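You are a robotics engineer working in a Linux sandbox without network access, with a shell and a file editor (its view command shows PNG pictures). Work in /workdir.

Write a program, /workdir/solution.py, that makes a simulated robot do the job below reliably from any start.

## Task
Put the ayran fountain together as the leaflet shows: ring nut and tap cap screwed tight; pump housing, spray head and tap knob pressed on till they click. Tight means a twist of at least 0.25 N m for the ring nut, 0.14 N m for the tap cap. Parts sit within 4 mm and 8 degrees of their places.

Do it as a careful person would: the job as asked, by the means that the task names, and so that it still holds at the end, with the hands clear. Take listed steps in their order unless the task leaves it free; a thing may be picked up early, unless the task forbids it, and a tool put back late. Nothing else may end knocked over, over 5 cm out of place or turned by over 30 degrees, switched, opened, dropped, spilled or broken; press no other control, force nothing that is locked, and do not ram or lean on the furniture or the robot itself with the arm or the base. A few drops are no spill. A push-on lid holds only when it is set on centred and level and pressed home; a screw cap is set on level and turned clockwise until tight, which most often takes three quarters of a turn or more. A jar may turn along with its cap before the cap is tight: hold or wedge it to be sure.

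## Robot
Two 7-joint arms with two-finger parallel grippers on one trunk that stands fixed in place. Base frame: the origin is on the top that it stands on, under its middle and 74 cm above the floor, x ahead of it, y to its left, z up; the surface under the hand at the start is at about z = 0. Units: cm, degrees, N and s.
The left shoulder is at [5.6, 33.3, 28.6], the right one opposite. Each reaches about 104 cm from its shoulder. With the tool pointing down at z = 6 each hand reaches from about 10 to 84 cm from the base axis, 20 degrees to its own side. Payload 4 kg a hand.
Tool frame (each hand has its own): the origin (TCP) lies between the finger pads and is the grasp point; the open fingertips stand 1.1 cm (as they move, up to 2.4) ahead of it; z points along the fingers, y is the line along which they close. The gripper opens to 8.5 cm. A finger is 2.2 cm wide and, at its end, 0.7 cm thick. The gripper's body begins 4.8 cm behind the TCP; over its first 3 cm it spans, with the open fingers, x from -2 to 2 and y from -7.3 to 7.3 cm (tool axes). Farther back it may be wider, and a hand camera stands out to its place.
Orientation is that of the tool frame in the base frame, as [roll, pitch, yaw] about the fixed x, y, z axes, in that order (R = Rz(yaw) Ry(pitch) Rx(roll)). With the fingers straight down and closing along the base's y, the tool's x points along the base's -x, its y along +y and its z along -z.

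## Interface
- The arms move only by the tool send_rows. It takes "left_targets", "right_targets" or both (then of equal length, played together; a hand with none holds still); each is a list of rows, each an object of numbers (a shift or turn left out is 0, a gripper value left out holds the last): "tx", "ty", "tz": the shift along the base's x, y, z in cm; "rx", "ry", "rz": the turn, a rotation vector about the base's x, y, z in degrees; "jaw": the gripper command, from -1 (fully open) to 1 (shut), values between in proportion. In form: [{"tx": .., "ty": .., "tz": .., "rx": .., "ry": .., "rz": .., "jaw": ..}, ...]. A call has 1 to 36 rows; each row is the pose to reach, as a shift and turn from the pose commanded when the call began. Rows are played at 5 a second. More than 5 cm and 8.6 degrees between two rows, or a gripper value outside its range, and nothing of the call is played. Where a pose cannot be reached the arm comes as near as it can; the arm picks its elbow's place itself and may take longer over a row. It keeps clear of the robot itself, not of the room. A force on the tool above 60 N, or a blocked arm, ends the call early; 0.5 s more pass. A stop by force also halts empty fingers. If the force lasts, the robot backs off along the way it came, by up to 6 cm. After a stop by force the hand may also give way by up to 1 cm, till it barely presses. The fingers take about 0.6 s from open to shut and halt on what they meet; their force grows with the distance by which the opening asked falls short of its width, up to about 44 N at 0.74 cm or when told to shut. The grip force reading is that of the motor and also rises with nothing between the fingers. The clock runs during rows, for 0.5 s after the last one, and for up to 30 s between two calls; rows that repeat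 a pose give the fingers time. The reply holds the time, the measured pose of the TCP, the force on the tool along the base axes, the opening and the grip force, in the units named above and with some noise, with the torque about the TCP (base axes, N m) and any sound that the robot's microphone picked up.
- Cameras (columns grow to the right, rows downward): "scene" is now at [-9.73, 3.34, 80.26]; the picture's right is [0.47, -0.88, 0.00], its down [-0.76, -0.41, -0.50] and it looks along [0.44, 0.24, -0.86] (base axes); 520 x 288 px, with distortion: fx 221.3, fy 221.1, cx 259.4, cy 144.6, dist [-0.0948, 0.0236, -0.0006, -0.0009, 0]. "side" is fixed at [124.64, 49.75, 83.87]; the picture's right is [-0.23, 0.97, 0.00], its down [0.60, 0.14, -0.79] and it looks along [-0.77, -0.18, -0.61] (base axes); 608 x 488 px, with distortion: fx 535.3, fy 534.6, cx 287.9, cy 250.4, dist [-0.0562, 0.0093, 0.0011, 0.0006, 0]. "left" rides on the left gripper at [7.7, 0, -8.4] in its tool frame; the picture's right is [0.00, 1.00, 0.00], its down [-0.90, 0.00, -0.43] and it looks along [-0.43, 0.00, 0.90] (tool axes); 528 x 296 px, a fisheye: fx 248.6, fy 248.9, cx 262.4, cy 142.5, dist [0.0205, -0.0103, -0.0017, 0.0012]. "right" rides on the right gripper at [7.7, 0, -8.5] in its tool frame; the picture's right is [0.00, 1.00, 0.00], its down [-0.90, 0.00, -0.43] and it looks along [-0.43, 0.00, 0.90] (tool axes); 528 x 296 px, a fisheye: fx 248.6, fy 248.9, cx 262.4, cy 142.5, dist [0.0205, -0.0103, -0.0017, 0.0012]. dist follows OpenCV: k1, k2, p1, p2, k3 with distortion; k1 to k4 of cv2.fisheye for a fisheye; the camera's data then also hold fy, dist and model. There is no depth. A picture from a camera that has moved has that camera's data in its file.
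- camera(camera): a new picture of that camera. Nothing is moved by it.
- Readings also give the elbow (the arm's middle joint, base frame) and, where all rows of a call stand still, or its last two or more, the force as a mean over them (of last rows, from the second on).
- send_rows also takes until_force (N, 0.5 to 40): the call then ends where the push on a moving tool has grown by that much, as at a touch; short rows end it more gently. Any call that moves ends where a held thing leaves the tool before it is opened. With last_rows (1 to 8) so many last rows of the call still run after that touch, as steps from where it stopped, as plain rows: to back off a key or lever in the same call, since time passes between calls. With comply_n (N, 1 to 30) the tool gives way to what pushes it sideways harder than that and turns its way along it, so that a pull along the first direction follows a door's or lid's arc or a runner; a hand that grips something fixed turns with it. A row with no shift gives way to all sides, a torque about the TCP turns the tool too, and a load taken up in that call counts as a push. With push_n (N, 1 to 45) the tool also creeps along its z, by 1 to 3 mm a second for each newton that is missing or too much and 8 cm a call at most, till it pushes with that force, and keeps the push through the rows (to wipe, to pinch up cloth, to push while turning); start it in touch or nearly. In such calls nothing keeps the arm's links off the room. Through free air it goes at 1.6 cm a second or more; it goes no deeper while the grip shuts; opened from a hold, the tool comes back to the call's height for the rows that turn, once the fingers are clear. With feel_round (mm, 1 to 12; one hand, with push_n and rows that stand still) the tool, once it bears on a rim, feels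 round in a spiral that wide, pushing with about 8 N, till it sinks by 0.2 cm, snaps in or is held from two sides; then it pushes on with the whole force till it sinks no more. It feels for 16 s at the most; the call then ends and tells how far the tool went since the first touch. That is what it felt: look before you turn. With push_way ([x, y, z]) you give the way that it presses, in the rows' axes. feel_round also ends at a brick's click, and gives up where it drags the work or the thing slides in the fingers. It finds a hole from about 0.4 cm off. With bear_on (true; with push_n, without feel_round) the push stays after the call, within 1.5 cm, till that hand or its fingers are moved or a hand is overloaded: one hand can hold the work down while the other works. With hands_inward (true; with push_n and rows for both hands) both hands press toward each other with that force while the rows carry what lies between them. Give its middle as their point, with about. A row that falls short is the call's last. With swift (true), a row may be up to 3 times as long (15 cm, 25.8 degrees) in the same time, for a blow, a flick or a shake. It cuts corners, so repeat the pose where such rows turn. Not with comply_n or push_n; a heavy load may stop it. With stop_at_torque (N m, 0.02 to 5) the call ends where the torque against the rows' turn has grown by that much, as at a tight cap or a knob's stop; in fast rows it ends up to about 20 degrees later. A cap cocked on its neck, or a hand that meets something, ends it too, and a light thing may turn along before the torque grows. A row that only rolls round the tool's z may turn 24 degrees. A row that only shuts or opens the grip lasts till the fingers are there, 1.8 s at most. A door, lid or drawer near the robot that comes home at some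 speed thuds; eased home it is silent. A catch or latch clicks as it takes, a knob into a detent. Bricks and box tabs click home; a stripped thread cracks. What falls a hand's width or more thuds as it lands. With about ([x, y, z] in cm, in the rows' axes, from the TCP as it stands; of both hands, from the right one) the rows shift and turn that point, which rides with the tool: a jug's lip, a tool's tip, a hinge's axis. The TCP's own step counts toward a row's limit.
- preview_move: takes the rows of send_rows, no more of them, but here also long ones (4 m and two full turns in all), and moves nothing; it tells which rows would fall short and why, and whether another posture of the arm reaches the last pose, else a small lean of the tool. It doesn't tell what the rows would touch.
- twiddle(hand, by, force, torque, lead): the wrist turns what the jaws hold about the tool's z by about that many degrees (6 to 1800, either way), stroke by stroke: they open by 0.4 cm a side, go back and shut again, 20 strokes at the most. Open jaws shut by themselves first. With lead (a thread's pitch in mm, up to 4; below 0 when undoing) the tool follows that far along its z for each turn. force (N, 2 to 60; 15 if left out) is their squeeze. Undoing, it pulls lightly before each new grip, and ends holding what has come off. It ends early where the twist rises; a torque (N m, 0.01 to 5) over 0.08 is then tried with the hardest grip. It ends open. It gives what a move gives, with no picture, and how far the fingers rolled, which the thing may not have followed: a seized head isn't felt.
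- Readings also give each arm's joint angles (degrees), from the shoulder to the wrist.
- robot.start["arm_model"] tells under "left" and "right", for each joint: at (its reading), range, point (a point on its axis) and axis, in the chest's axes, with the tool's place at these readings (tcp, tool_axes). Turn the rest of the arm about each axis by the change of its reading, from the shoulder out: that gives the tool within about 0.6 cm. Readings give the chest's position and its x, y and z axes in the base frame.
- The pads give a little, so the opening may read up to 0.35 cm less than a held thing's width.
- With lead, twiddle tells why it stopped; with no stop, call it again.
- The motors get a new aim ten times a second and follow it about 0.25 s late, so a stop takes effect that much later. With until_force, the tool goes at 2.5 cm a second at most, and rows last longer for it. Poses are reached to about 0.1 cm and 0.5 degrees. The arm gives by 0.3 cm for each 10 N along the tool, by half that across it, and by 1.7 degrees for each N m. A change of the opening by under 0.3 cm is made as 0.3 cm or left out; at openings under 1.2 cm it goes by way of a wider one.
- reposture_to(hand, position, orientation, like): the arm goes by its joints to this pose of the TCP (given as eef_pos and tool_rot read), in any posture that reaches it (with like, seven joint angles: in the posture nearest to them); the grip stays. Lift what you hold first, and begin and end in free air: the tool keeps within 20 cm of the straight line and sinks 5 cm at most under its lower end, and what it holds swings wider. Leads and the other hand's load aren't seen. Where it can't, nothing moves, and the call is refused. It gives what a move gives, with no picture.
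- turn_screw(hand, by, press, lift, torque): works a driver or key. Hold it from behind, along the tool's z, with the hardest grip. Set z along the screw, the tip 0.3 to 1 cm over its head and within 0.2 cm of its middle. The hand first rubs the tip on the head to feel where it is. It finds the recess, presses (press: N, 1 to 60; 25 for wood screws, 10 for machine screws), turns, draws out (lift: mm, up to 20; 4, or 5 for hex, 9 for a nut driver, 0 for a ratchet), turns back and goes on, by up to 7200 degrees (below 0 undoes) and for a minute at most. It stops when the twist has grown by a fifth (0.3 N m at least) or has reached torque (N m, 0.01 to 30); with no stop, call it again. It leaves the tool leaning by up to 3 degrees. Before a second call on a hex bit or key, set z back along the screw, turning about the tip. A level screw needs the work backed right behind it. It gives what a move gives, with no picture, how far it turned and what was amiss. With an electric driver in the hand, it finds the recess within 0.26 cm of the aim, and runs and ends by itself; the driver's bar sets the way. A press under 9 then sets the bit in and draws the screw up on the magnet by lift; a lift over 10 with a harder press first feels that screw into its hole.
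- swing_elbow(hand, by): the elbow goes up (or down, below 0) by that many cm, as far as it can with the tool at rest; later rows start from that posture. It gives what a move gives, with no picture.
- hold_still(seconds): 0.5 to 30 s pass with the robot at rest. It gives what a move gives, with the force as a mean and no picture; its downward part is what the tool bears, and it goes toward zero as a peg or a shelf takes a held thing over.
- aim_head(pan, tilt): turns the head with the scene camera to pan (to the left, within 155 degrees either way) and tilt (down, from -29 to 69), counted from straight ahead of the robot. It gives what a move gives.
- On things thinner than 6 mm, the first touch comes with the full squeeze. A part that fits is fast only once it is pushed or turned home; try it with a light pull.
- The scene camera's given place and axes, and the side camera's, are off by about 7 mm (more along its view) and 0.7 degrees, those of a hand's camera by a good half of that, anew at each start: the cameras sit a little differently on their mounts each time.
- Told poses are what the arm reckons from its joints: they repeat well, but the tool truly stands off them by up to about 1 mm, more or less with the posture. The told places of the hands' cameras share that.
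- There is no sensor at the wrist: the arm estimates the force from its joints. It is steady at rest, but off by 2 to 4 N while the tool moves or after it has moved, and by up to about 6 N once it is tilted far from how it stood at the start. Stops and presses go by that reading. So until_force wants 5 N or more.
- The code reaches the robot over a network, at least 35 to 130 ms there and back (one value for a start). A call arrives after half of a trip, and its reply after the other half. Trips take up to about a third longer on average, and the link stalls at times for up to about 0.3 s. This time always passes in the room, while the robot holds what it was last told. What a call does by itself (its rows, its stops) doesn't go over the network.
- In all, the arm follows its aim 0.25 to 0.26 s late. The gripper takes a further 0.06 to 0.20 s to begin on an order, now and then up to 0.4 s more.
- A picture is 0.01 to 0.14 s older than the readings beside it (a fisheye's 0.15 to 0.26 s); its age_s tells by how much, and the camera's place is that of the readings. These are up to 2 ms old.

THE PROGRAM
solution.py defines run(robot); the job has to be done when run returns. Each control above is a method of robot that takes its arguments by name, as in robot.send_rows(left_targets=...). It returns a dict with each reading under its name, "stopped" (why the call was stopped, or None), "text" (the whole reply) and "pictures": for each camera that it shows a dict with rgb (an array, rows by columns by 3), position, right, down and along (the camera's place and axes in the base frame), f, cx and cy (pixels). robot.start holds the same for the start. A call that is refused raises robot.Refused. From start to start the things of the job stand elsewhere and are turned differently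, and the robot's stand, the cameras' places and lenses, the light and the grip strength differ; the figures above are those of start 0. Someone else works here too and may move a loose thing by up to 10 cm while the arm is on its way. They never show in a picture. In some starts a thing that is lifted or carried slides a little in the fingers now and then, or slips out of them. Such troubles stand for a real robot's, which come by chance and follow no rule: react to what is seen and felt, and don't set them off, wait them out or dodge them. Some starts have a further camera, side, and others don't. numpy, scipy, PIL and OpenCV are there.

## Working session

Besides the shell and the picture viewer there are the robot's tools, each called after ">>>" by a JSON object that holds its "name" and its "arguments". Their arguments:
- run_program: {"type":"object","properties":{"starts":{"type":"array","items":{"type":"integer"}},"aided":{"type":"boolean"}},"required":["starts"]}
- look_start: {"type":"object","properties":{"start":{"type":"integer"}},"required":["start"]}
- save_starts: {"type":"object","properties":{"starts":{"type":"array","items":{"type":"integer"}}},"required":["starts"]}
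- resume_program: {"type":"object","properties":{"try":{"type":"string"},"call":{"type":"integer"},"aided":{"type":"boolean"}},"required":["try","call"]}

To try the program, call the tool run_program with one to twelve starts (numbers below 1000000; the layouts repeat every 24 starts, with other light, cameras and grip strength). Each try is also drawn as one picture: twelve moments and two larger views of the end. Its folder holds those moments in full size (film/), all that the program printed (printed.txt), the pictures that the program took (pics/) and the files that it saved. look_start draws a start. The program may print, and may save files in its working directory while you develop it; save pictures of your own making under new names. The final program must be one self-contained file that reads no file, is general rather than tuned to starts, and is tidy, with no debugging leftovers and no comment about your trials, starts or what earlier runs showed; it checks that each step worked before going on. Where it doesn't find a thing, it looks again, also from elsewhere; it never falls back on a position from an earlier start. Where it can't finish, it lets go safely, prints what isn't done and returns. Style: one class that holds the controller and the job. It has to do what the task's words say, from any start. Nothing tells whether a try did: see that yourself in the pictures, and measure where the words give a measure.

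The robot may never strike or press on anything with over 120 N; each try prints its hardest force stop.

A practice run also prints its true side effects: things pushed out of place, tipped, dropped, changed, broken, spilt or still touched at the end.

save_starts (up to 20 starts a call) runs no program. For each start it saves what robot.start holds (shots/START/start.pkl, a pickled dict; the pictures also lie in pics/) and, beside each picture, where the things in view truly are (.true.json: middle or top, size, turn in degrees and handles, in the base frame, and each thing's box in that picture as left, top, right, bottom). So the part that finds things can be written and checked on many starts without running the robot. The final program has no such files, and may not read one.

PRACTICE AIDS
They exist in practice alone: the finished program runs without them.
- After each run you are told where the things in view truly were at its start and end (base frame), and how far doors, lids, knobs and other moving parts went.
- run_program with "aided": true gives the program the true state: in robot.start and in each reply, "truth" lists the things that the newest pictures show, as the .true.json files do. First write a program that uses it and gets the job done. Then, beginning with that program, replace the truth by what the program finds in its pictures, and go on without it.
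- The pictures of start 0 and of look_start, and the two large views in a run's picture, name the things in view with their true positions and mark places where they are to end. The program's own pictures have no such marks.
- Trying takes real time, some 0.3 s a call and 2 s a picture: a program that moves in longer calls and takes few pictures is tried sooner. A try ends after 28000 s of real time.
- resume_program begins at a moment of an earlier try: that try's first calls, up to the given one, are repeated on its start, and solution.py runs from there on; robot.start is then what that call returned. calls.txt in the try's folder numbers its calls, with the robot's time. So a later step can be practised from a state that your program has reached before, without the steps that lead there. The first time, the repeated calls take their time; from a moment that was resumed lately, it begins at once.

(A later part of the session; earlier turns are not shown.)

```bash
cd /workdir && sed -n 1,240p src/f_job.py
```

```text
    # ------------------------------------------------------------------ getting the lie of the table

    def survey(self):
        """Finds the fountain, the camera's seat on the hand, and all the parts."""
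        self.travel(pose(*PARKED), 'right')
        views, missing = [], [name for name in BLOTS if name not in RODS]
        for points in SURVEYS:
            views += self.overlook(points)
            self.learn_table_colour(views)
            if 'fountain' in missing and not self.find(['fountain'], views):
                self.circle_fountain(views)
                missing.remove('fountain')
            missing = self.find(missing, views)
            if not missing:
                break
        if 'fountain' in missing:
            raise RuntimeError('the fountain is nowhere to be seen')
        self.homes = [frame[:3, 3].copy() for name, frame in self.things.items() if name in GRIPS and name not in RODS]
        self.hindmost = min(frame[0, 3] for frame in self.things.values())

    def circle_fountain(self, views):
        around = ((1, 3, 26, -270), (9, 0, 28, -270), (5, -6, 25, -180), (2, 8, 33, -180), (9, -2, 27, -90), (1, -4, 29, -90))
        close = self.tour([pose(self.things['fountain'][:3, 3] + place[:3], place[3]) for place in around])
        support = self.calibrate(close + self.best_views('fountain', self.things['fountain'], views, 2))
        self.note('calibrated', support)
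        if support < 0.55:
            self.mount = np.eye(4)
            raise RuntimeError('the fountain is not where it seemed to be')

    def find_again(self, name):
        """Looks for a thing that may have moved or fallen: first around where it was, then all over the table."""
        last, views = spot_of(name, self.things.get(name, self.things['fountain'])), []
        tilts = range(70, 120, 10) if name in RODS else range(0, 181 if name in FALLS else 1, 20)
        for points in ([(*(last + 6 * heading(yaw))[:2], yaw) for yaw in (-90, -270)], *SURVEYS):
            views += self.overlook(points)
            if name in RODS and not self.find(['block'], views) and self.inspect(name, self.things[name], (0,)):
                return
            if any(self.inspect(name, guess, tilts) for guess in islice(self.search(name, views, last), 2)):
                return
        raise RuntimeError(f'the {name} is nowhere to be seen')

    def inspect(self, name, guess, tilts):
        """Looks closely at what may be a thing, tells whether it is that, and if so notes how it stands or lies."""
        before, spot, views = dict(self.things), spot_of(name, guess), []
        self.enter(name, guess)
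        for height in (8, 20):
            if len(views) < 2:
                views += self.tour(pose((*spot[:2], top_of(name, guess) + height), (-90, -180, -270)))
        frame, support = self.lie(name, spot, views, tilts) if len(views) > 1 else (guess, 0.0)
        self.note('inspected', name, frame, support)
        self.enter(name, frame)
        found = support > (0.62 if name == 'piston' else 0.42)  # any bright line looks a little like the piston
        if not found:
            self.things = before
        return found

    def fountain_stays(self, view):
        """Whether a view shows the fountain where it was, or too little of it to tell."""
        name = self.landmark()
        if len(self.edges_in(view, name, self.things[name])[0]) < 60:
            return True
        seen = self.sighted(name, self.things[name], [view], roam=0.6)
        return seen is not None and apart(seen, self.things[name]) < 0.6

    def sighted(self, name, frame, views, solids=None, roam=1.0):
        """A thing's pose near the one expected, or None if the views don't show it there."""
        seen, support = self.settle(name, frame, views, roam, solids)
        self.note('sighted', name, seen, support, (seen - frame)[:2, 3].round(2))
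        return seen if support > 0.4 else None

    # ------------------------------------------------------------------ taking a part and setting it on

    def seat(self, name):
        """Where a part is to stand, at the table's height."""
        frame = self.things[STEPS[name].onto] @ pose((AHEAD.get(name, 0), 0, 0))
        return pose(frame[:3, 3] * [1, 1, 0], angles(frame)[0])

    def plan(self, name):
        """The easiest way to hold a part: the hand's pose in the part's frame, and the part's turns at both ends."""
        grip, step = GRIPS[name], STEPS[name]
        turns = pose(yaw=np.arange(0, 360, 180 if name in TURNS else 15))
        spheres = np.vstack([hand_spheres(grip.opening), hand_spheres(grip.width)])
        plans, passed = [], (name, step.onto) if step.onto in RODS else (name,)
        for lean, way in product({0, grip.lean / 2, -grip.lean / 2, grip.lean, -grip.lean}, (1, -1) if grip.aside else (0,)):
            height = grip.height + FINGER / 2 * abs(np.sin(np.radians(lean)))
            hold = pose((0, way * grip.aside, height), pitch=lean) @ pose(tip_reach(grip.width) * UP)
            take = self.awkwardness(self.things[name] @ turns @ hold, spheres, skip=(name,))
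            put = self.awkwardness(self.seat(name) @ pose(step.rest * UP) @ turns @ hold, spheres, skip=passed)
            plans.append((take.min() + put.min() + abs(lean) * (0.3 if grip.height < 0.5 else 0.03), hold, turns[take.argmin()], turns[put.argmin()]))
        best = min(plans, key=lambda plan: plan[0])
        self.note('plan', name, np.round([plan[0] for plan in plans], 1), angles(best[1]).round())
        return best[1:]

    def take(self, name):
        """Picks a part up, and returns the turn with which it is to be set on."""
        grip = GRIPS[name]
        top = top_of(name, np.eye(4))
        for _ in range(4):
            self.set_right(name)
            hold, turn, final_turn = self.plan(name)
            expected = self.things[name] @ turn
            view = self.look_from(expected @ hold @ pose((max(top + 2.5, 6.5 - expected[2, 3]) - grip.height) * UP), grip.opening)
            seen = self.sighted(name, expected, [view])
            if seen is None:
                self.find_again(name)
                continue
            self.things[name] = seen
            if apart(seen, expected) < 0.6:
                self.glide(seen @ hold @ pose((top - grip.height + 1.0) * UP))
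                self.pick(name, grip, hold)
                return final_turn
        raise RuntimeError('it would not stay in sight')

    def pick(self, name, grip, hold):
        """Takes the open hand to this pose in a part's frame, grips the part and lifts it."""
        self.close_on(name, grip, {'left': self.things[name] @ hold})
        self.glide(pose(3 * UP) @ self.hand(), 1.0)
        self.note('lifted', name)
        self.glide(self.hand() @ pose(5 * UP))

    def close_on(self, name, grip, goals):
        """Lowers open hands round a part, sees that it is still there, and grips it."""
        origin = self.things[name]
        for side, goal in goals.items():
            if self.glide(goal, 0.5, side, touch=8):
                raise RuntimeError('the fingers met something on their way to it')
            self.glide(goal, side=side)
        seen = self.sighted(name, origin, [self.look()]) if tilt_of(origin) < 1 else origin
        if seen is None or apart(seen, origin) > 0.6:
            raise RuntimeError('it is not between the fingers')
        self.set_jaws(0, goals)
        if not all(self.grips(grip, side) for side in goals):
            raise RuntimeError('the fingers did not close on it')
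        del self.things[name]
        self.heard = ''
        self.held = SimpleNamespace(name=name, grip=grip, origin=origin, goals=goals, grasp=np.linalg.inv(self.hand()) @ origin)
        self.note('gripped', name)

    def grips(self, grip, side):
        """Whether a hand's opening is that of this grip."""
        return max(grip.width - 0.7, 0.15) < self.now[f'{side}_width'] < grip.width + 0.3

    def load(self):
        return self.hand() @ self.held.grasp

    def carry(self, goal, step=2.0, touch=None):
        """Takes the held part to a pose in a straight line. With touch (N) it stops at that push."""
        if len(self.held.goals) == 1:
            return self.glide(goal @ np.linalg.inv(self.held.grasp), step, touch=touch)
        frames = paced([[np.r_[frame[:3, 3], angles(frame)] for frame in (self.load(), goal)]], step)
        for piece in np.array_split(frames, -(-len(frames) // 34)):
            rows = self.rows(self.load(), piece if touch else np.concatenate([piece, piece[[-1, -1]]]))
            if self.call('send_rows', left_targets=rows, right_targets=rows, about=(self.load() - self.hand('right'))[:3, 3].tolist(),
                         **({'until_force': touch} if touch else {}))['stopped']:
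                if not touch:
                    raise RuntimeError('the hands did not get where they were sent')
                return True
        return False

    def hover(self, goal):
        """Brings the held part from above to a pose in free air."""
        if len(self.held.goals) == 1:
            self.travel(goal @ np.linalg.inv(self.held.grasp) @ pose(3 * UP))
        else:
            for frame in (self.load(), goal):
                self.carry(pose((STEPS['basin'].entry + 2 - frame[2, 3]) * UP) @ frame)
        self.carry(goal)
        self.note('hover', self.held.name, goal)

    def line_up(self, view):
        """Takes from one view of the held part over the fountain how the two stand to each other."""
        load = self.load()

        def placing(x, view=None):
            return pose(x[:3]) @ load @ pose((0, 0, 0), 0, *x[3:]), self.mount
        x, support = self.fit(self.held.name, [view], placing, (1, 1, 1, 10, 10), roam=0.6)
        fountain = self.sighted('fountain', self.things['fountain'], [view], roam=0.4)
        self.note('line up', x.round(2), round(support, 2))
        if fountain is None or support < 0.5:
            raise RuntimeError('it is not over its seat')
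        self.held.grasp = np.linalg.inv(self.hand()) @ placing(x)[0]
        self.things['fountain'][:3, 3] = fountain[:3, 3]

    def lower(self, goal):
        """Lowers the held part till it bears, feels round or pushes if that is too soon, and tells whether it got to the goal."""
        self.carry(pose(-0.4 * UP) @ goal, 0.2, touch=7)
        both = len(self.held.goals) == 2
        leeway = 1.0 if both else 0.3
        if self.load()[2, 3] > goal[2, 3] + leeway:
            self.note('feel', self.held.name, self.load()[2, 3])
            if not both and self.call('send_rows', left_targets=[{}] * 2, push_n=9, feel_round=6, push_way=[0, 0, -1])['stopped']:
                leeway = 1.0  # it is in, and may have slid in the fingers
            self.carry(pose((goal[2, 3] - 0.4 - self.load()[2, 3]) * UP) @ self.load(), 0.2, touch=18 if both else 7)
        self.note('set', self.held.name, self.load()[2, 3])
        return self.load()[2, 3] < goal[2, 3] + leeway

    def put(self, name, turn):
        """Sees that the fountain is still in its place, sets the held part on its seat and lets go of it."""
        step = STEPS[name]
        above, low = turn @ pose((step.entry + 1.5) * UP), step.entry < CLEAR
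        self.hover(self.seat(name) @ (pose((3, 0, CLEAR)) @ turn if low else above))
        view = self.look()
        if not self.fountain_stays(view):
            raise RuntimeError('the fountain has been moved')
        if low:
            self.hover(self.seat(name) @ above)
        if name == 'gasket':
            self.line_up(view)
            self.carry(self.seat(name) @ above)
            self.note('hover', name, self.seat(name) @ above)
        seat = self.seat(name) @ turn
        if not self.lower(seat @ pose(step.rest * UP)):
            self.carry(self.seat(name) @ above, 1.0)
            raise RuntimeError('it would not go on')
        if name == 'piston':
            self.carry(pose((step.home - 0.3 - self.load()[2, 3]) * UP) @ self.load(), 0.3, touch=32)
        self.placed.append(name)
        self.let_go(seat @ pose(min(self.load()[2, 3], step.rest) * UP))

    def let_go(self, place):
        held, self.things[self.held.name], self.held = self.held, place, None
        self.open_and_rise(held.grip.width + 1.0, held.goals)

    def open_and_rise(self, width, sides):
        self.set_jaws(width, sides)
        for side in sides:
            self.glide(self.hand(side) @ pose(5 * UP), 1.0, side)
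        if 'right' in sides:
            self.travel(pose(*PARKED), 'right')

    # ------------------------------------------------------------------ a part that has fallen over

    def free_places(self, name, tilt):
        """Poses at which there is room to set a part down at this tilt."""
        in_block = name in RODS and not tilt
        points = (self.things['block'] @ HOLES)[:, :3, 3] if in_block else self.homes
        places = np.array([pose(point, yaw) for point in points for yaw in range(0, 360, 30)]) @ resting(name, tilt)
        rooms = np.array([self.room(into_base(place, skin(name)), (name, 'block') if in_block else (name,)).min() for place in places])
        return places[rooms >= min(1.5, rooms.max())]
```

```bash
cd /workdir && sed -n 241,460p src/f_job.py; cat src/g_run.py dev/debug.py
```

```text
    def plan_righting(self, name, grip, may_shift):
        """The easiest way to get a fallen part nearer to upright: its turn, the hand's pose in its frame, and its new pose.

        With may_shift it may instead be laid down at a handier place, as a rod has to be that leans on something.
        """
        lying, rests, plans = self.things[name], rests_of(name), []
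        tilt = round(tilt_of(lying))
        turns = pose(yaw=np.arange(0, 360 if tilt == 180 else 1, 180 if name in TURNS else 30))

        def costs(frames, hold):
            return self.awkwardness(frames @ hold, hand_spheres(grip.opening), skip=(name,), backs=(0, 4, 8))
        if name in RODS:
            aims = rests * (may_shift or tilt not in rests) + (0,) * (tilt in rests)
        else:
            aims = [aim for aim in (20, *rests) if -25 < tilt - aim < 112 and (may_shift or aim < max(tilt - 25, 21))]
        for aim in aims:
            places = self.free_places(name, aim)
            later = aim / 22 + np.linalg.norm(places[:, :2, 3] - lying[:2, 3], axis=1) / 100
            if aim > 20:
                later += np.min([costs(places, hold) for hold in righting_holds(name, aim, max(aim - 90, 0))[2::3]], 0)
            for hold in righting_holds(name, tilt, aim):
                take, put = costs(lying @ turns, hold), costs(places, hold) + later
                plans.append((take.min() + put.min() + self.dice.random() / 2, turns[take.argmin()], hold, places[put.argmin()]))
        cost, turn, hold, place = min(plans, key=lambda plan: plan[0])
        self.note('righting', name, tilt, round(tilt_of(place)), 'cost', round(cost, 1), costs((lying @ turn)[None], hold).round(1), stance(lying @ turn @ hold, 'left').round(), stance(place @ hold, 'left').round())
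        return turn, hold, place

    def set_right(self, name):
        """Stands a part up if it has fallen over, by up to a quarter turn for each grip."""
        for count in range(5):
            if tilt_of(self.things[name]) < 1:
                return
            grip = Grip(0, 0, FALLS[name].width + 2, FALLS[name].width, 0)
            turn, hold, place = self.plan_righting(name, grip, not count)
            self.things[name] = self.things[name] @ turn
            self.travel(self.things[name] @ hold @ pose(6 * UP), width=grip.opening)
            self.pick(name, grip, hold)
            self.hover(pose(3 * UP) @ place)
            if not self.lower(place) and name in RODS and tilt_of(place) < 1:
                raise RuntimeError('it would not go into the block')
            self.let_go(place)
            self.find_again(name)
        raise RuntimeError('it would not stay upright')

    # ------------------------------------------------------------------ the basin

    def handle_holds(self, frames, side, handles):
        """How hard it is for a hand to hold the basin at these poses by these handles, either way round, and those holds."""
        grip = GRIPS['basin']
        holds = np.concatenate([pose((0, SIDES[handle] * grip.aside, grip.height + tip_reach(grip.width)), [-90, 90]) for handle in handles])
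        costs = [self.awkwardness(frames @ hold, self.bulk(grip.opening), side, ('basin',), (0, 5)) for hold in holds]
        return np.transpose(costs) + 0.5 * np.arange(len(holds)), holds

    def grip_basin(self, sides, goal):
        """Grips the basin with both hands or with one, in the way that is easiest here and at the goal."""
        basin, goals = self.things['basin'], {}
        for side in sides:
            costs, holds = self.handle_holds(np.array([basin, goal]), side, [side] if len(sides) == 2 else SIDES)
            goals[side] = basin @ holds[costs.sum(0).argmin()]
            self.travel(goals[side] @ pose(5 * UP), side, GRIPS['basin'].opening)
        self.close_on('basin', GRIPS['basin'], goals)

    def handier_place(self):
        """A pose near the basin's own at which both arms reach its handles much better, if there is one."""
        moves = np.array(list(product((0, 3, 6, -3), (0, 3, 6, -3, -6), (0, 15, 30, -15, -30))))
        frames = self.things['basin'] @ pose(moves * [1, 1, 0], moves[:, 2])
        costs = sum(self.handle_holds(frames, side, [side])[0].min(1) for side in SIDES)
        costs += np.exp(-self.gaps(frames, self.bulk(0, 'basin', np.eye(4))[len(hand_spheres(0)):], ('basin',)).min(1) / 0.5) * 20
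        costs += np.linalg.norm(moves * [1, 1, 0.2], axis=1) / 2
        self.note('handier', moves[costs.argmin()], costs[0].round(1), costs.min().round(1))
        return frames[costs.argmin()] if costs.min() < costs[0] - 1 else None

    def take_basin(self):
        """Picks the basin up with both hands, after the left has drawn it to where the right can reach it."""
        for _ in range(4):
            views = self.tour(self.things['basin'] @ pose([(3, 4, 20), (3, -4, 20), (0, 0, 22)], [-270, -90, -180]))
            seen = self.sighted('basin', self.things['basin'], views)
            if seen is None:
                self.find_again('basin')
                continue
            self.things['basin'] = seen
            handier = self.handier_place()
            if handier is None:
                break
            self.grip_basin(['left'], handier)
            self.carry(handier, 0.5)
            self.let_go(handier)
        else:
            raise RuntimeError('it would not stay in sight and reach')
        self.grip_basin(SIDES, self.seat('basin') @ pose(STEPS['basin'].rest * UP))
        self.carry(seen @ pose(2 * UP), 0.5)
        self.note('lifted', 'basin')
        return np.eye(4)

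    # ------------------------------------------------------------------ making a part fast

    def over(self, name, height, width, turn=0):
        """The easiest pose of an upright hand, turned by about that much, with its fingertips that high over a part's foot."""
        yaws = np.arange(0, 360, 15)
        hands = pose(self.things[name][:3, 3] + (height + tip_reach(width)) * UP, yaws)
        costs = self.awkwardness(hands, self.bulk(width), skip=(name,), backs=(0, 5))
        turns = abs((yaws - angles(self.hand())[0] + 180) % 360 - 180)
        return hands[(costs + abs(turns - turn) / 200).argmin()]

    def screw(self, name):
        """Turns a part clockwise till it is tight."""
        grip, (twist, squeeze, lead) = GRIPS[name], SCREWS[name]
        goal = self.over(name, grip.height, grip.width)
        self.travel(goal @ pose(4 * UP), width=grip.width + 0.8)
        if self.glide(goal, 0.4, touch=8):
            raise RuntimeError('the fingers met something on their way to it')
        for _ in range(3):
            reply = self.call('twiddle', hand='left', by=720, force=squeeze, torque=twist, lead=lead)
            self.note('twiddle', name, reply['stopped'], reply.get('fingers rolled'), reply.get('strokes'), self.here().round(2))
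            if 'torque asked for' in (reply['stopped'] or ''):
                break
            self.glide(pose((*goal[:2, 3], self.hand()[2, 3]), angles(self.hand())[0]))
        else:
            raise RuntimeError('it did not get tight')
        self.glide(self.hand() @ pose(4 * UP), 1.0)

    def press(self, name):
        """Presses a part home with the fingertips, each push harder and across the last, and feels that it is there."""
        step = STEPS[name]
        for count, force in enumerate(CLICK_PUSHES if name in CLICKS else PUSHES):
            goal = self.over(name, step.felt, step.apart, 90 if count else 0)
            self.travel(goal @ pose(2.5 * UP), width=step.apart)
            deep = pose((step.home - self.things[name][2, 3] - 2.0) * UP) @ goal
            for push in (7, force):
                self.glide(deep, 0.2, touch=push)
                height = self.hand()[2, 3] - tip_reach(self.now['left_width']) - step.felt
                self.note('pressed', name, push, round(height - step.home, 2), self.heard, self.now['left_width'])
                if height < step.home + 0.2 and self.clicked(name):
                    break
            self.glide(goal @ pose(2.5 * UP), 1.0, width=step.apart + 0.8)
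            if height < step.home + 0.2 and self.clicked(name):
                return
        raise RuntimeError('it would not go home')

    def clicked(self, name):
        """Whether a part that has to click has done so, and has not sprung off since."""
        return name not in CLICKS or self.heard.rfind('snap') > self.heard.rfind('pop')

    def confirm(self, name):
        """Sees that a part stands in its place."""
        step = STEPS[name]
        expected = self.seat(name) @ pose(step.home * UP)
        self.things[name] = expected
        if name == 'basin':
            views = self.tour(expected @ pose([(3, 0, 15), (12, 0, 12)], [-90, -180]))
        elif name in TURNS:
            views = [self.look_from(self.hand() @ pose(4 * UP))]
        else:
            top = max(solid.z1 for solid in SHAPES[name])
            views = [self.look_from(self.over(name, max(top, step.entry - step.home) + 3, 4), 4)]
        seen = self.sighted(name, expected, views, roam=0.5)
        if seen is None or apart(seen, expected) > 0.5:
            raise RuntimeError('it does not stand in its place')
        self.things[name] = seen

    # ------------------------------------------------------------------ the job

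    def free_hands(self):
        """Sets down what the hands hold, where it came from, and draws them back empty."""
        held = self.held
        if held and all(self.grips(held.grip, side) for side in held.goals):
            self.hover(pose(4 * UP) @ held.origin)
            self.lower(held.origin)
            self.let_go(held.origin)
        elif held:
            self.things[held.name], self.held = pose(self.load()[:3, 3] * [1, 1, 0], angles(self.load())[0]), None
            for side in sorted(held.goals, key=lambda side: self.grips(held.grip, side)):
                if self.grips(held.grip, side):
                    self.glide(pose((self.hand(side) - held.goals[side])[2, 3] * UP) @ held.goals[side], 1.0, side)
                    self.glide(held.goals[side], 0.4, side, touch=20)
                self.open_and_rise(held.grip.opening, [side])
        else:
            for side in SIDES:
                if self.hand(side)[2, 3] < 36:
                    self.open_and_rise(max(self.now[f'{side}_width'], 0) + 0.8, [side])

    def fit_part(self, name):
        """Does one step of the leaflet."""
        unsure, self.unsure = self.unsure, False
        if unsure and not all(map(self.fountain_stays, self.overlook([(*self.things['fountain'][:2, 3], -180)]))):
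            self.find_again(self.landmark())
        if name not in self.placed:
            if unsure or name not in self.things:
                self.find_again(name)
            self.put(name, self.take_basin() if name == 'basin' else self.take(name))
        if name in SCREWS:
            self.screw(name)
        if STEPS[name].felt:
            self.press(name)
        self.confirm(name)

    def persist(self, step, *arguments):
        """Does a step, afresh each time that something goes wrong, and tells whether it got done."""
        for attempt in range(ATTEMPTS):
            try:
                if attempt:
                    self.free_hands()
                step(*arguments)
                return True
            except (RuntimeError, self.robot.Refused) as trouble:
                self.say(': '.join([*arguments, str(trouble)]))
                self.unsure = True
        return False

    def say(self, words):
        print(words)

    def run(self):
        left = list(STEPS)
        if self.persist(self.survey):
            while left and self.persist(self.fit_part, left[0]):
                left.pop(0)
        self.persist(self.free_hands)
        print('Not done: ' + ', '.join(left) if left else 'The fountain is put together.')


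def run(robot):
    FountainJob(robot).run()


import pickle, time, traceback
np.set_printoptions(suppress=True, linewidth=200)
NAMES = {'fountain': 'ayran fountain', 'tray': 'drip tray', 'grid': 'drip grid', 'gasket': 'basin gasket', 'basin': 'copper basin', 'impeller': 'impeller', 'riser': 'riser tube', 'dish': 'froth dish', 'piston': 'tap piston', 'nut': 'ring nut', 'housing': 'pump housing', 'head': 'spray head', 'cap': 'tap cap', 'knob': 'tap knob', 'block': 'drying block'}


LOG = open('log.txt', 'w', buffering=1)


def print(*a, **k):
    __import__('builtins').print(*a, file=LOG)


class Debug(FountainJob):
    def __init__(self, robot):
        super().__init__(robot)
        self.truth, self.count, self.calls, self.stage, self.inhand = {}, 0, 0, 'survey', None
        self.learn(robot.start)

    def learn(self, r):
        t = r.get('truth')
        for x in (t['things'] if isinstance(t, dict) else t or []):
            old = self.truth.get(x['name'])
            short = [k for k, v in NAMES.items() if v == x['name']]
            if old and short and np.linalg.norm(np.subtract(old['centre'], x['centre'])) > 0.4 and short[0] != self.stage:
                print(f'[{self.calls}] MOVED', x['name'], old['centre'], x['centre'], x['tilt'])
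            self.truth[x['name']] = x

    def true(self, n):
        t = self.truth.get(NAMES[n])
        if t is None: return None
        f = t['yaw'] - 90
        return np.array([*t['centre'][:2], t['foot_top_z'][0]]) - heading(f) * {'fountain': 4.5, 'basin': 2.7}.get(n, 0), t['yaw'] - 90, t['tilt']

    def err(self, n, F):
        t = self.true(n)
        if t is None: return ''
        if tilt_of(F) > 10: return f"lying {tilt_of(F):.0f}/{t[2]} off {(spot_of(n, F) - t[0])[:2].round(2)}"
        return f"err {(F[:3, 3] - t[0]).round(2)}" + (f" yaw {(angles(F)[0] - t[1] + 90) % 180 - 90:.1f}" if n in TURNS else '') + (f' tilt {t[2]}' if t[2] else '')

    def call(self, control, **a):
        self.calls += 1
        r = getattr(self.robot, control)(**a)
        self.learn(r)
        if (r['stopped'] and 'as much as was asked' not in r['stopped']) or r.get('heard'):
            print(f'[{self.calls}] {control} stopped:', r['stopped'], '| heard', r.get('heard'))
        for l in r['text'].split('\n'):
            if 'reach' in l or 'short' in l: print(f'[{self.calls}]   >', l)
        robot, self.robot = self.robot, SimpleNamespace(**{control: lambda **k: r})
        try: return super().call(control, **a)
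        finally: self.robot = robot

    def view_of(self, picture, hand, width):
        self.count += 1
        p = dict(picture); p.update(tcp=self.now['left_eef_pos'], rpy=self.now['left_tool_rot'], width=width, q=self.now['left_joint angles'],
                                    truth=dict(self.truth), mount=self.mount, things=dict(self.things), held=self.held and (self.held.name, self.held.grasp, self.held.origin), placed=list(self.placed), table=self.table, homes=self.homes)
        pickle.dump(p, open(f'p{self.count:03d}_{self.stage}.pkl', 'wb'))
        v = super().view_of(picture, hand, width); v.number = self.count
        return v

    def fit_part(self, name):
        if name in getattr(self, 'skip', ()): return
        self.stage = name
        print(f'[{self.calls}] ==== {name} t={self.now["clock"]}')
        return super().fit_part(name)

    def say(self, words):
        self.look()
        print(f'[{self.calls}] SAY', words, '| widths', self.now['left_width'], self.now['right_width'], 'hand', self.here().round(1), 'true', self.true(self.stage) if self.stage in NAMES else '')

    def find(self, names, views):
        r = super().find(names, views)
        for n in names:
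            print(f'[{self.calls}] found', n, *((self.things[n][:2, 3].round(1), self.err(n, self.things[n])) if n in self.things else ('NOT',)))
        return r

    def note(self, what, *w):
        head = f'[{self.calls}] {what}'
        if what == 'calibrated': print(head, round(w[0], 2), self.err('fountain', self.things['fountain']), self.mount[:3, 3].round(2), angles(self.mount).round(2))
        elif what == 'sighted': print(head, w[0], f'p{self.count} sup {w[2]:.2f} shift', w[3], self.err(w[0], w[1]))
        elif what in ('gripped', 'lifted', 'hover'):
            t = self.true(w[0])
            self.look(); t = self.true(w[0])
            belief = self.held.grasp[:3, 3].round(2) if self.held else ''
            print(head, w[0], f'p{self.count} w {self.now["left_width"]} stance', self.here().round(1), 'belief', belief, *(('true', into_frame(self.hand(), t[0]).round(2), 'tilt', t[2]) if t else ()),
                  *(('to seat', (t[0] - w[1][:3, 3]).round(2), 'to axis', (t[0] - self.true('fountain')[0])[:2].round(2)) if t and what == 'hover' else ()), 'F', self.now['left_contact_force'])
        elif what == 'inspected':
            t = self.truth.get(NAMES[w[0]]); print(head, w[0], f'p{self.count} support {w[2]:.2f} tilt {tilt_of(w[1]):.0f} at', spot_of(w[0], w[1]).round(2), *(('true', t['centre'], t['tilt']) if t else ()))
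        elif what == 'set': print(head, w[0], round(w[1], 2), 'true', self.true(w[0]))
        else: print(head, *w)


def run(robot):
    job = Debug(robot)
    if 'STATE' in globals():
        d = pickle.loads(STATE); job.things, job.mount, job.table, job.placed = d['things'], d['mount'], d['table'], d['placed']
        job.hindmost = min(f[0, 3] for f in job.things.values()); job.survey = lambda: None; job.homes = d['homes']
        if d['held']: job.held = SimpleNamespace(name=d['held'][0], grip=GRIPS[d['held'][0]], grasp=d['held'][1], origin=d['held'][2], goals={'left': d['held'][2] @ np.linalg.inv(d['held'][1])})
        for n in list(STEPS):
            if n not in DO: job.skip = getattr(job, 'skip', ()) + (n,)
    try: job.run()
    except Exception:
        print(traceback.format_exc()[-700:]); job.look()
    print('END', job.now['clock'], job.calls, job.placed)
    f = job.true('fountain')
    if f:
        for n in STEPS:
            t = job.true(n)
            if t: print('  final', n, into_frame(pose(f[0], f[1]), t[0]).round(2), 'tilt', t[2], *((round(t[1] - f[1], 1),) if n in TURNS else ()))
```

```bash
cd /workdir && cat dev/off.py dev/xr.py dev/xr.sh dev/xs.sh dev/dig.py dev/ed.py dev/state.py dev/ins.py dev/ins2.py dev/dry.py; ls runs | tail -40
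```

```text
import sys, glob, pickle, time, importlib
import numpy as np, cv2
np.set_printoptions(suppress=True, linewidth=160)
import os
def build(extra=()):
    parts = ['a_head', 'b_class', 'c_vision', 'd_find', 'e_motion', 'f_job']
    src = ''
    for p in parts:
        f = f'/workdir/src/{p}.py'
        if os.path.exists(f): src += open(f).read()
    return src
exec(compile(build(), 'built', 'exec'))
NAMES = {'fountain': 'ayran fountain', 'tray': 'drip tray', 'grid': 'drip grid', 'gasket': 'basin gasket', 'basin': 'copper basin', 'impeller': 'impeller', 'riser': 'riser tube', 'dish': 'froth dish', 'piston': 'tap piston', 'nut': 'ring nut', 'housing': 'pump housing', 'head': 'spray head', 'cap': 'tap cap', 'knob': 'tap knob', 'block': 'drying block'}
def true_pose(T, n):
    t = T.get(NAMES[n])
    if t is None: return None
    f = t['yaw'] - 90 if n != 'block' else t['yaw'] - 90
    c = np.array([*t['centre'][:2], t['foot_top_z'][0]]) - heading(f) * {'fountain': 4.5, 'basin': 2.7}.get(n, 0)
    return pose(c, f)
class Fake:
    start = {}
    class Refused(Exception): pass
def job():
    return FountainJob(Fake())
def mount_of(x):
    m = np.eye(4); m[:3, :3] = Rotation.from_rotvec(x[3:6], degrees=True).as_matrix(); m[:3, 3] = x[:3]; return m
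def load(j, pat):
    o = []
    for f in sorted(glob.glob(f'/workdir/runs/{pat}*.pkl')):
        p = pickle.load(open(f, 'rb'))
        if 'tcp' not in p: continue
        H = pose(p['tcp'], *p['rpy'][::-1]) @ pose(pitch=180)
        if 'mount' in p: j.mount = p['mount']
        v = j.view_of(p, H, p['width']); v.d = p; v.rgb = p['rgb']; v.name = f.split('/')[-1][:-4]; v.run = f.split('/')[-2]; o.append(v)
    return o
def overlay(j, v, n, F, half=None, size=300, gain=1, dots=True, solids=None, centre=None, label=''):
    pts, px, nr = j.edges_in(v, n, F, solids)
    allp = j.project(v, into_base(F, outline(solids or SHAPES[n], into_frame(F, j.eye(v)), 0.3)[:, :3]))
    u = (allp.min(0) + allp.max(0)) / 2 if centre is None else j.project(v, into_base(F, centre))
    half = half or (allp.max(0) - allp.min(0)).max() / 2 + 8
    sc = size / 2 / half; x0, y0 = u - half
    im = cv2.warpAffine(v.rgb[..., ::-1].copy(), np.array([[sc, 0, -x0 * sc], [0, sc, -y0 * sc]]), (size, size), flags=cv2.INTER_CUBIC)
    if gain != 1: im = (255 * (im / 255.) ** (1 / gain)).astype(np.uint8)
    if dots:
        for q in (px - [x0, y0]) * sc: cv2.circle(im, (int(round(q[0] * 4)), int(round(q[1] * 4))), 4, (0, 255, 0), -1, cv2.LINE_AA, 2)
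    cv2.putText(im, label or v.name[1:].replace('_left', ''), (3, 11), 0, 0.38, (0, 255, 255), 1)
    return im
def save(ims, cols, f='/workdir/tmp/m.png'):
    ims = list(ims); H = max(i.shape[0] for i in ims); W = max(i.shape[1] for i in ims)
    ims = [cv2.copyMakeBorder(i, 0, H - i.shape[0], 0, W - i.shape[1], 0) for i in ims]
    while len(ims) % cols: ims.append(np.zeros_like(ims[0]))
    cv2.imwrite(f, np.vstack([np.hstack(ims[r:r + cols]) for r in range(0, len(ims), cols)]))


def run(robot):
    try: go(robot)
    except Exception: print(traceback.format_exc())


def go(robot):
    """the real job, with level drops (as a slip makes them) before each of the parts named"""
    j = Debug(robot); rng = np.random.default_rng(int(robot.start['pictures']['left']['rgb'].sum()) % 9999)
    j.persist(j.survey)
    j.say = lambda w: print(f'[{j.calls}] SAY', w)
    def cycle(n):
        if j.unsure: j.find_again(n); j.unsure = False
        j.take(n); j.look(); print('RECOVERED', n, j.true(n))
        o = j.held.origin; h = rng.uniform(4, 15)
        j.carry(pose([*rng.normal(0, 0.3 + h / 15, 2), h - j.load()[2, 3]]) @ j.load() @ pose((0, 0, 0), 0, *rng.normal(0, TILT, 2)))
        try: j.set_jaws(GRIPS[n].width + 0.6)
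        except RuntimeError: pass
        j.call('hold_still', seconds=1.5)
        j.free_hands(); j.unsure = True
        j.travel(pose(o[:3, 3] + 30 * UP, -180), width=WIDE); j.look()
        print('DROP', n, round(h), j.true(n))
    global ATTEMPTS
    for n in STEPS:
        j.stage = n; ATTEMPTS = 3
        for k in range(DROPS.get(n, 0)):
            if not j.persist(cycle, n): print('FAILED', n, j.true(n)); j.persist(j.free_hands); break
        if not j.persist(j.fit_part, n):
            print('FAILED fit', n, j.true(n)); j.persist(j.free_hands)
            if n not in ('head', 'dish'): break
    print('END', j.now['clock'], j.calls)
cd /workdir; dev/mk.sh; cat dev/xr.py >> solution.py; echo "DROPS = dict($1); TILT = ${2:-4}" >> solution.py
for d in /workdir/runs/$1*; do echo "#### ${d##*_}"; grep -E 'DROP|RECOVERED|FAILED|SAY|righting|inspected|stopped:|Error| feel ' $d/log.txt | grep -v 'None | heard' | sed 's/array//; s/  */ /g; s/\[ /[/g; s/\. / /g; s/inspected/insp/; s/support /s/' | cut -c1-130 | python -c "
import sys,re
seen={}
for l in sys.stdin:
    k=re.sub(r'[-\d.]+',lambda m: '' if '.' in m.group(0) else m.group(0),re.sub(r'^\[\d+\]|p\d+','',l))[:60]
    seen[k]=seen.get(k,0)+1
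    if seen[k]<=${2:-1} or 'DROP' in l or 'RECOV' in l: print(l,end='')
"; done
import sys, re, glob, os, numpy as np
def vec(s): return np.array(s.split(), float)
def digest(d):
    L = open(d + '/log.txt').read().split('\n'); out = []; stage = ''; ref = None; tb = False
    for l in L:
        keep = False
        if '====' in l: stage = l.split()[2]
        if any(k in l for k in ('MOVED', 'NOT', '  >', ' feel ', 'SAY', 'Error', 'crack', 'thud', 'in hand')): keep = True
        if 'stopped:' in l and 'snap' not in l and 'torque asked' not in l: keep = True
        if ' found ' in l and stage: keep = True
        m = re.search(r'err \[([^\]]*)\]', l)
        if m and np.abs(vec(m.group(1))).max() > (0.5 if 'found' in l else 0.2): keep = True
        m = re.search(r'sup ([\d.]+)', l)
        if m and float(m.group(1)) < 0.6: keep = True
        m = re.search(r'calibrated ([\d.]+)', l)
        if m and float(m.group(1)) < 0.7: keep = True
        m = re.search(r'belief \[([^\]]*)\] true \[([^\]]*)\] tilt (\d+)', l)
        if m and (np.abs(vec(m.group(1)) - vec(m.group(2))).max() > 0.25 or int(m.group(3)) > 1): keep = True; l = re.sub(r'stance \[[^\]]*\]| F \[.*', '', l)
        m = re.search(r'to seat \[([^\]]*)\]', l)
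        if m and np.abs(vec(m.group(1))[:2]).max() > 0.25: keep = True
        m = re.search(r'pressed \w+ (\d+)', l)
        if m and int(m.group(1)) >= 40: keep = True
        if keep: out.append('    ' + re.sub(r' +', ' ', l)[:230])
    end = [l for l in L if l.startswith('END')]
    HOME = dict(tray=(14.8,1.2),grid=(14.8,2.6),gasket=(0,13.5),basin=(0,14.3),nut=(0,14.7),impeller=(0,16.9),housing=(0,16.3),riser=(0,19.35),dish=(0,23.35),head=(0,28.6),piston=(14.8,14.9),cap=(14.8,18.9),knob=(14.8,21.9))
    bad = []
    for l in L:
        m = re.match(r'  final (\w+) \[([^\]]*)\] tilt (\d+)', l)
        if m:
            e = vec(m.group(2)) - [HOME[m.group(1)][0], 0, HOME[m.group(1)][1]]
            if np.linalg.norm(e) > 0.3 or int(m.group(3)) > 3: bad.append(m.group(1) + (str(e.round(2)) if len(bad) < 2 else ''))
    print(os.path.basename(d), ' '.join(end[0].split()[:3]) if end else 'NO END', 'last', stage, 'BAD ' + ' '.join(bad) if bad else 'ok', 'snaps', sum('heard snap' in l for l in L), 'tight', sum('twiddle stopped: the twist at the wrist rose to the torque' in l for l in L))
    print('\n'.join(out[:int(os.environ.get('N', 25))])) if out else None
pat = sys.argv[1] if sys.argv[1:] else sorted(glob.glob('/workdir/runs/*'))[-1].split('/')[-1][:3]
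for d in sorted(glob.glob(f'/workdir/runs/{pat}*')): digest(d)
def edit(path, pairs):
    path = '/workdir/src/' + path; s = open(path).read()
    for a, b in pairs:
        assert s.count(a) == 1, (path, a, s.count(a))
        s = s.replace(a, b)
    open(path, 'w').write(s)
def between(path, a, b, new):
    path = '/workdir/src/' + path; s = open(path).read(); i = s.index(a); k = s.index(b, i) if b else len(s)
    open(path, 'w').write(s[:i] + new + s[k:])
# state.py RUN/pNNN "parts to do": appends a saved state to the debug build, for resume_program
import sys, glob, pickle
d=pickle.load(open(glob.glob(f'/workdir/runs/{sys.argv[1]}*.pkl')[0],'rb'))
open('/workdir/solution.py','a').write(f"\nSTATE = {pickle.dumps({k:d[k] for k in ('things','mount','table','placed','held','homes')})!r}\nDO = {sys.argv[2].split()!r}\n")
from off import *
import re
def cases(pat='033*'):
    out=[]
    for run in sorted(glob.glob('/workdir/runs/'+pat)):
        log=open(run+'/log.txt').read(); run=run.split('/')[-1]; seen=set()
        for n,k,s,tl,at,tr,tt in re.findall(r'inspected (\w+) p(\d+) support ([\d.]+) tilt (\d+) at \[([^\]]*)\] true \[([^\]]*)\] (\d+)',log):
            at=np.array(at.split(),float); tr=np.array(tr.split(','),float); key=(n,tuple(tr.round()),tuple((at/3).round()))
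            if key in seen: continue
            seen.add(key); out.append((run,n,int(k),at,tr,int(tt),float(s)))
    return out
def views(j,run,k):
    vs=[v for q in (k-2,k-1,k) for v in load(j,f'{run}/p{q:03d}_')]
    vs=[v for v in vs if np.linalg.norm((v.hand-vs[-1].hand)[:2,3])<0.5]
    j.things=dict(vs[-1].d['things']); j.table=vs[-1].d['table']; return vs
if __name__=='__main__':
    ims=[]
    for run,n,k,at,tr,tt,s in cases():
        if n=='riser' and np.linalg.norm((at-tr)[:2])<3:
            j=job(); vs=views(j,run,k); F,s=j.lie(n,at,vs,(94,))
            for v in vs: ims.append(overlay(j,v,n,F,size=330,label=f'{run[-3:]} {tt} {s:.2f}'))
    save(ims[:9],3)
from ins import *
from multiprocessing import Pool
def one(c):
    run,n,k,at,tr,tt,s0=c
    j=job(); vs=views(j,run,k); L=[]; j.note=lambda *w: L.append(w[1]); t0=time.time()
    tilts=(75,90,105) if n in RODS else range(0,181,20)
    F,s=j.lie(n,at*[1,1,0],vs,tilts); e=np.linalg.norm((spot_of(n,F)-tr)[:2])
    real=np.linalg.norm((at-tr)[:2])<3
    return f"{run[-3:]} p{k} {n} {'true '+str(tt) if real else 'FALSE'} got {tilt_of(F):.0f} s {s:.2f} (was {s0}) e {e:.2f} n{len(vs)} "+' '.join(f'{a}:{b:.2f}/{e}' for a,b,e in L[-1])+f' {time.time()-t0:.0f}s'
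if __name__=='__main__':
    C=[c for c in cases(sys.argv[1]) if (c[3][0]>12 and c[3][2]<0.1)]
    with Pool(os.cpu_count()) as p:
        for l in p.imap(one,C): print(l)
from off import *
import json, warnings
class Kin:
    class Refused(Exception): pass
    def __init__(s, st):
        s.H={h:pose(st[h+'_eef_pos'],*st[h+'_tool_rot'][::-1])@pose(pitch=180) for h in SIDES}; s.w={'left':8.5,'right':8.5}; s.t=0; s.n=0; s.grip=0; s.start=s.r()
    def r(s,**k):
        o={'stopped':None,'clock':s.t}
        for h,H in s.H.items():
            o[h+'_eef_pos']=H[:3,3].tolist(); o[h+'_tool_rot']=angles(H@pose(pitch=180))[::-1].tolist(); o[h+'_width']=s.w[h]; o[h+'_joint angles']=joints(H,h).tolist()
        s.n+=1
        return {**o,**k}
    def send_rows(s,about=(0,0,0),**k):
        piv=s.H['right'][:3,3]+about
        for h in SIDES:
            rows=k.get(h+'_targets')
            if not rows: continue
            assert len(rows)<=36
            H0=s.H[h]; prev=H0
            for r in rows:
                H=H0.copy(); R=Rotation.from_rotvec([r.get(a,0) for a in('rx','ry','rz')],degrees=True).as_matrix(); H[:3,:3]=R@H0[:3,:3]
                p=piv if np.any(about) else H0[:3,3]
                H[:3,3]=p+R@(H0[:3,3]-p)+[r.get(a,0) for a in('tx','ty','tz')]
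                assert np.linalg.norm((H-prev)[:3,3])<5 and np.degrees(Rotation.from_matrix(H[:3,:3]@prev[:3,:3].T).magnitude())<8.6
                prev=H
                if 'jaw' in r: s.w[h]=(1-r['jaw'])*4.25 or s.grip
            s.H[h]=prev; s.t+=0.2*len(rows)+.5
        return s.r(heard='snap')
    def twiddle(s,**k): return s.r(stopped='torque asked for')
class Dry(FountainJob):
    def look(s): return None
    def fountain_stays(s,v): return True
    def line_up(s,v): pass
    def say(s,w): raise Exception(w)
    def note(s,what,*w):
        if what=='travel' and (w[-1]<1.0 or w[3]>150): print('   ',s.stage,what,*w)
        if what=='handier' and w[1]>2: print('   ',what,*w)
        if what=='plan' and (w[1].min()>dict(gasket=23,nut=4,cap=4,grid=4).get(w[0],3) or s.verbose): print('   ',what,*w)
    def sighted(s,name,frame,views,**k):
        if not len(views): print('   no views',name)
        return frame
    def learn_table_colour(s,v): s.nv=len(v)
    def calibrate(s,v): s.nc=len(v); return 1
    def best_views(s,*a): return []
    def find(s,names,views):
        for n in names:
            for m in ([n,'riser','piston'] if n=='block' else [n]): s.things[m]=true_pose(s.T,m)
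        return []
    def follow(s,frames,side='left',width=None,touch=None):
        st=strain(frames,side).max()
        if st>3: print('   ',s.stage,'strain',side,round(st,1),joints(frames[strain(frames,side).argmax()],side).round())
        return super().follow(frames,side,width,touch)
    def fit_part(s,name):
        s.stage=name; s.robot.grip=GRIPS[name].width; super().fit_part(name)
    def press(s,name): s.robot.grip=0; super().press(name)
for k in (map(int,sys.argv[1:]) if sys.argv[1:] else range(24)):
    T={}
    for f in glob.glob(f'/workdir/shots/{k}/pics/*.true.json'):
        for t in json.load(open(f))['things']: T[t['name']]=t
    rb=Kin(pickle.load(open(f'/workdir/shots/{k}/start.pkl','rb'))); j=Dry(rb); j.T=T; j.stage='survey'; j.limit=3; j.verbose=len(sys.argv)==2
    print('layout',k); t=time.time(); j.run(); print('  time',round(rb.t),'calls',rb.n,'cpu',round(time.time()-t),'views',j.nv,j.nc)
024_start105
024_start126
024_start131
025_start126
025_start132
025_start133
026_start132
027_start132
028_start126
028_start132
028_start251
028_start253
028_start254
028_start255
028_start256
028_start257
028_start258
028_start259
028_start260
028_start261
029_start251
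029_start254
029_start255
029_start260
030_start251
030_start255
030_start260
031_start251
032_start255
032_start256
032_start257
032_start260
033_start255
033_start256
033_start257
033_start260
034_start257
034_start262
034_start263
034_start270
```

```bash
cd /workdir && head -40 runs/034_start263/log.txt | cut -c1-220; echo; diff <(cat tmp/src_v2/d_find.py) src/d_find.py | head -150
```

```text
[0] travel right [  48.  -30.   44. -120.    0.    0.] cost 25 gap 25.7
[3] travel left [ 35.  76.  36. -90.   0.   0.] cost 16 gap 23.8
[5] travel left [ 35.  48.  36. -90.   0.   0.] cost 19 gap 19.1
[7] travel left [ 35.  22.  36. -90.   0.   0.] cost 18 gap 17.2
[9] travel left [ 35. -10.  36. -90.   0.   0.] cost 22 gap 18.2
[13] travel left [  35.   -8.   36. -270.    0.    0.] cost 23 gap 23.8
[18] travel left [  35.   18.   36. -270.    0.    0.] cost 18 gap 19.1
[20] travel left [  35.   44.   36. -270.    0.    0.] cost 18 gap 17.2
[24] travel left [  35.   62.   36. -270.    0.    0.] cost 13 gap 18.1
[28]       lie [(0, 0.41, 12)]
[28]    cand fountain [30.8 27.6] 0.44 0.41
[28] found fountain [30.7 27.8] err [-0.47  0.38  0.  ] yaw 89.4
[28] travel left [  31.7   30.8   26.  -270.     0.     0. ] cost 23 gap 7.3
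[32] travel left [  39.7   27.8   28.  -270.     0.     0. ] cost 6 gap 7.0
[34] travel left [  35.7   21.8   25.  -180.     0.     0. ] cost 12 gap 6.6
[36] travel left [  32.7   35.8   33.  -180.     0.     0. ] cost 12 gap 7.0
[38] travel left [ 39.7  25.8  27.  -90.    0.    0. ] cost 12 gap 8.3
[40] travel left [ 31.7  23.8  29.  -90.    0.    0. ] cost 6 gap 8.1
[42] calibrated 0.69 err [-0.09 -0.03  0.  ] yaw -89.5 [ 0.09  0.19 -0.74] [-0.06  0.62 -0.31]
[42]       lie [(0, 0.76, 268)]
[42]    cand basin [33.2 -1.6] 0.86 0.76
[42]       lie [(0, 0.65, 57)]
[42]    cand tray [48.8 46. ] 0.91 0.65
[42]       lie [(0, 0.82, 174)]
[42]    cand dish [27.6 60.8] 0.96 0.82
[42]       lie [(0, 0.82, 64)]
[42]    cand impeller [41.2 64.8] 0.96 0.82
[42]       lie [(0, 0.82, 97)]
[42]    cand housing [39.2 75.6] 0.59 0.82
[42]       lie [(0, 0.23, -33)]
[42]    cand housing [16.4 75.2] 0.59 0.23
[42]       lie [(0, 0.24, -34)]
[42]    cand housing [12.4 62. ] 0.55 0.24
[42]       lie [(0, 0.2, -45)]
[42]    cand housing [ 9.6 53.2] 0.54 0.2
[42]       lie [(0, 0.96, 72)]
[42]    cand cap [47.6 69.2] 0.94 0.96
[42]       lie [(0, 0.72, 37)]
[42]    cand head [27.6 77.2] 0.95 0.72
[42]       lie [(0, 0.78, 86)]

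20a21,22
>         if colour == 'shiny':
>             return ramp(chroma, 0.35, 0.2) * ramp(cv2.morphologyEx(light.mean(2), cv2.MORPH_TOPHAT, np.ones((7, 7))), 0.1, 0.35)
24,25c26,27
<         """Places on the table that have a thing's colour and size, the likeliest first, with their scores."""
<         blot = BLOTS[name]
---
>         """Places at a thing's level that have its colour and size, the likeliest first, with their scores."""
>         blot, places = BLOTS[name], TABLE + (STEPS[name].home if name in self.placed else 0) * UP
32c34
<             points = TABLE + blot.height * UP
---
>             points = places + blot.height * UP
42,43c44,45
<         peaks = np.argwhere((scores == cv2.dilate(scores, np.ones((9, 9)))) & (scores > 0.12))
<         return sorted(((TABLE[row, column], scores[row, column]) for row, column in peaks), key=lambda spot: -spot[1])
---
>         peaks = np.argwhere((scores == cv2.dilate(scores, np.ones((9, 9)))) & (scores > 0.12) & (TABLE[..., 0] > self.hindmost - 10))
>         return sorted(((places[row, column], scores[row, column]) for row, column in peaks), key=lambda spot: -spot[1])
54,61c56,90
<     def search(self, name, views):
<         """A thing's pose, if the views show it standing anywhere on the table."""
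<         best, best_score, tried = None, 0.12, 0
<         for spot, score in self.spots(name, views):
<             if score < best_score or tried == 16:
<                 break
<             if self.room(spot + 0.5 * UP, skip=(name,)) < 0.7 * BLOTS[name].inner:
<                 continue
---
>     def lie(self, name, spot, views, tilts):
>         """The pose near a spot, at any turn and about one of these tilts, that the views bear out best, and how well."""
>         roam, rests = 2.5 if name in RODS else 1.0, rests_of(name)
> 
>         def placed(x):
>             return pose(spot + [x[0], x[1], 0], x[2]) @ resting(name, x[3])
> 
>         def match(x):
>             return sum(self.best_shift(view, pixels, normals, roam * view.focal[0] / np.linalg.norm(self.eye(view) - spot))[1]
>                        for view in views[:2] for _, pixels, normals in [self.edges_in(view, name, placed(x))] if len(pixels))
> 
>         def refined(x):
>             for shift in (roam + 0.5, 0.3):
>                 free = np.array([1, 1, 1, x[3] not in rests])
>                 change, support = self.fit(name, views, lambda d, view: (placed(x + d * free), self.mount), (2, 2, 10, 10), shift)
>                 x = x + change * free
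>                 x[3] = next((rest for rest in rests if abs(x[3] - rest) < 6), np.clip(x[3], 0, 180))
>             return (support - 0.4) * sum(len(self.edges_in(view, name, placed(x))[0]) for view in views), placed(x), support
>         fits = []
>         for tilt in tilts:
>             yaws = range(0, *(TURNS.get(name, (1, 1)) if tilt % 180 == 0 else (360, 5 if name in RODS else 20)))
>             fits += map(refined, sorted((np.array([0, 0, yaw, tilt]) for yaw in yaws), key=match)[-3 if tilt % 180 else -1:])
>         self.note('      lie', [(round(tilt_of(fit[1])), round(float(fit[2]), 2), round(fit[0])) for fit in sorted(fits, key=lambda f: f[0])[:-5:-1]])
>         return max(fits, key=lambda fit: fit[0])[1:]
> 
>     def search(self, name, views, last=None):
>         """The poses at which the views seem to show a thing, the likeliest first.
> 
>         A lost thing is likelier near the point where it was last, and may have fallen over or lean on another.
>         """
>         lost = last is not None
>         spots = [(score / (1 + np.linalg.norm(spot - last) / 20) if lost else score, spot) for spot, score in self.spots(name, views)
>                  if self.room(spot + np.outer((0.5, 3, 5), UP), self.group(name)).min() > (0.2 if lost else 0.7 * BLOTS[name].inner)]
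>         spots, found = sorted(spots, key=lambda entry: -entry[0])[:8 if lost else 16], []
>         for (score, spot), (next_score, _) in zip(spots, [*spots[1:], (0.04 if lost else 0.12, None)]):
63,70c92
<             if not shown:
<                 continue
<             tried += 1
<             turned = [pose(spot, yaw) for yaw in range(0, *TURNS.get(name, (1, 1)))]
<             frame = max(turned, key=lambda frame: sum(
<                 self.best_shift(view, pixels, normals, view.focal[0] / np.linalg.norm(self.eye(view) - spot))[1]
<                 for view in shown[:2] for _, pixels, normals in [self.edges_in(view, name, frame)] if len(pixels)))
<             frame, support = self.settle(name, frame, shown, roam=1.5)
---
>             frame, support = self.lie(name, spot, shown, rests_of(name) if lost else (0,)) if shown else (None, 0.0)
72,74c94,97
<             if support > 0.35 and score * support > best_score:
<                 best, best_score = frame, score * support
<         return best
---
>             if support > (0.2 if lost else 0.35):
>                 found = sorted([*found, (score * support, frame)], key=lambda entry: entry[0])
>             while found and found[-1][0] > next_score:
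>                 yield found.pop()[1]
77,82c100,117
<         """The distance from points to the nearest of the known things."""
<         nearest = np.full(points.shape[:-1], np.inf)
<         for name, frame in self.things.items():
<             if name not in skip:
<                 nearest = np.minimum(nearest, gap(SHAPES[name], into_frame(frame, points)))
<         return nearest
---
>         """The distance from points to the robot's stand or the nearest of the known things."""
>         gaps = [gap(SHAPES[name], into_frame(frame, points)) for name, frame in self.things.items() if name not in skip]
>         return np.min([gap(ROBOT, points), *gaps], 0)
> 
>     def landmark(self):
>         """The thing that shows best where the fountain stands."""
>         return 'basin' if 'basin' in self.placed else 'fountain'
> 
>     def group(self, name):
>         """A thing and all that moves with it."""
>         if name == self.landmark():
>             return 'fountain', *self.placed
>         return name, *(rod for rod in RODS if name == 'block' and rod in self.things and rod not in self.placed)
> 
>     def enter(self, name, frame):
>         """Notes where a thing is now, with all that moves with it."""
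>         shift = frame @ np.linalg.inv(self.things.setdefault(name, frame))
>         self.things.update({other: shift @ self.things[other] for other in self.group(name)})
86c121
<         holes = self.things['block'] @ pose([[0, BLOCK_HOLE, 0.5], [0, -BLOCK_HOLE, 0.5]])
---
>         holes = self.things['block'] @ HOLES
91c126
<         for name, hole in zip(('riser', 'piston'), holes[np.argsort(whiteness)]):
---
>         for name, hole in zip(RODS, holes[np.argsort(whiteness)]):
96c131,132
<         """Enters those of these things that the views show on the table, and returns the others."""
---
>         """Enters those of these things that the views show upright on the table, and returns the others."""
>         missing = []
98,105c134,141
<             self.things.pop(name, None)
<         for name in names:
<             frame = self.search(name, views)
<             if frame is not None:
<                 self.things[name] = frame
<                 if name == 'block':
<                     self.stock_block(views)
<         return [name for name in names if name not in self.things]
---
>             frame = next(self.search(name, views), None)
>             if frame is None:
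>                 missing.append(name)
>                 continue
>             self.enter(name, frame)
>             if name == 'block':
>                 self.stock_block(views)
>         return missing
```

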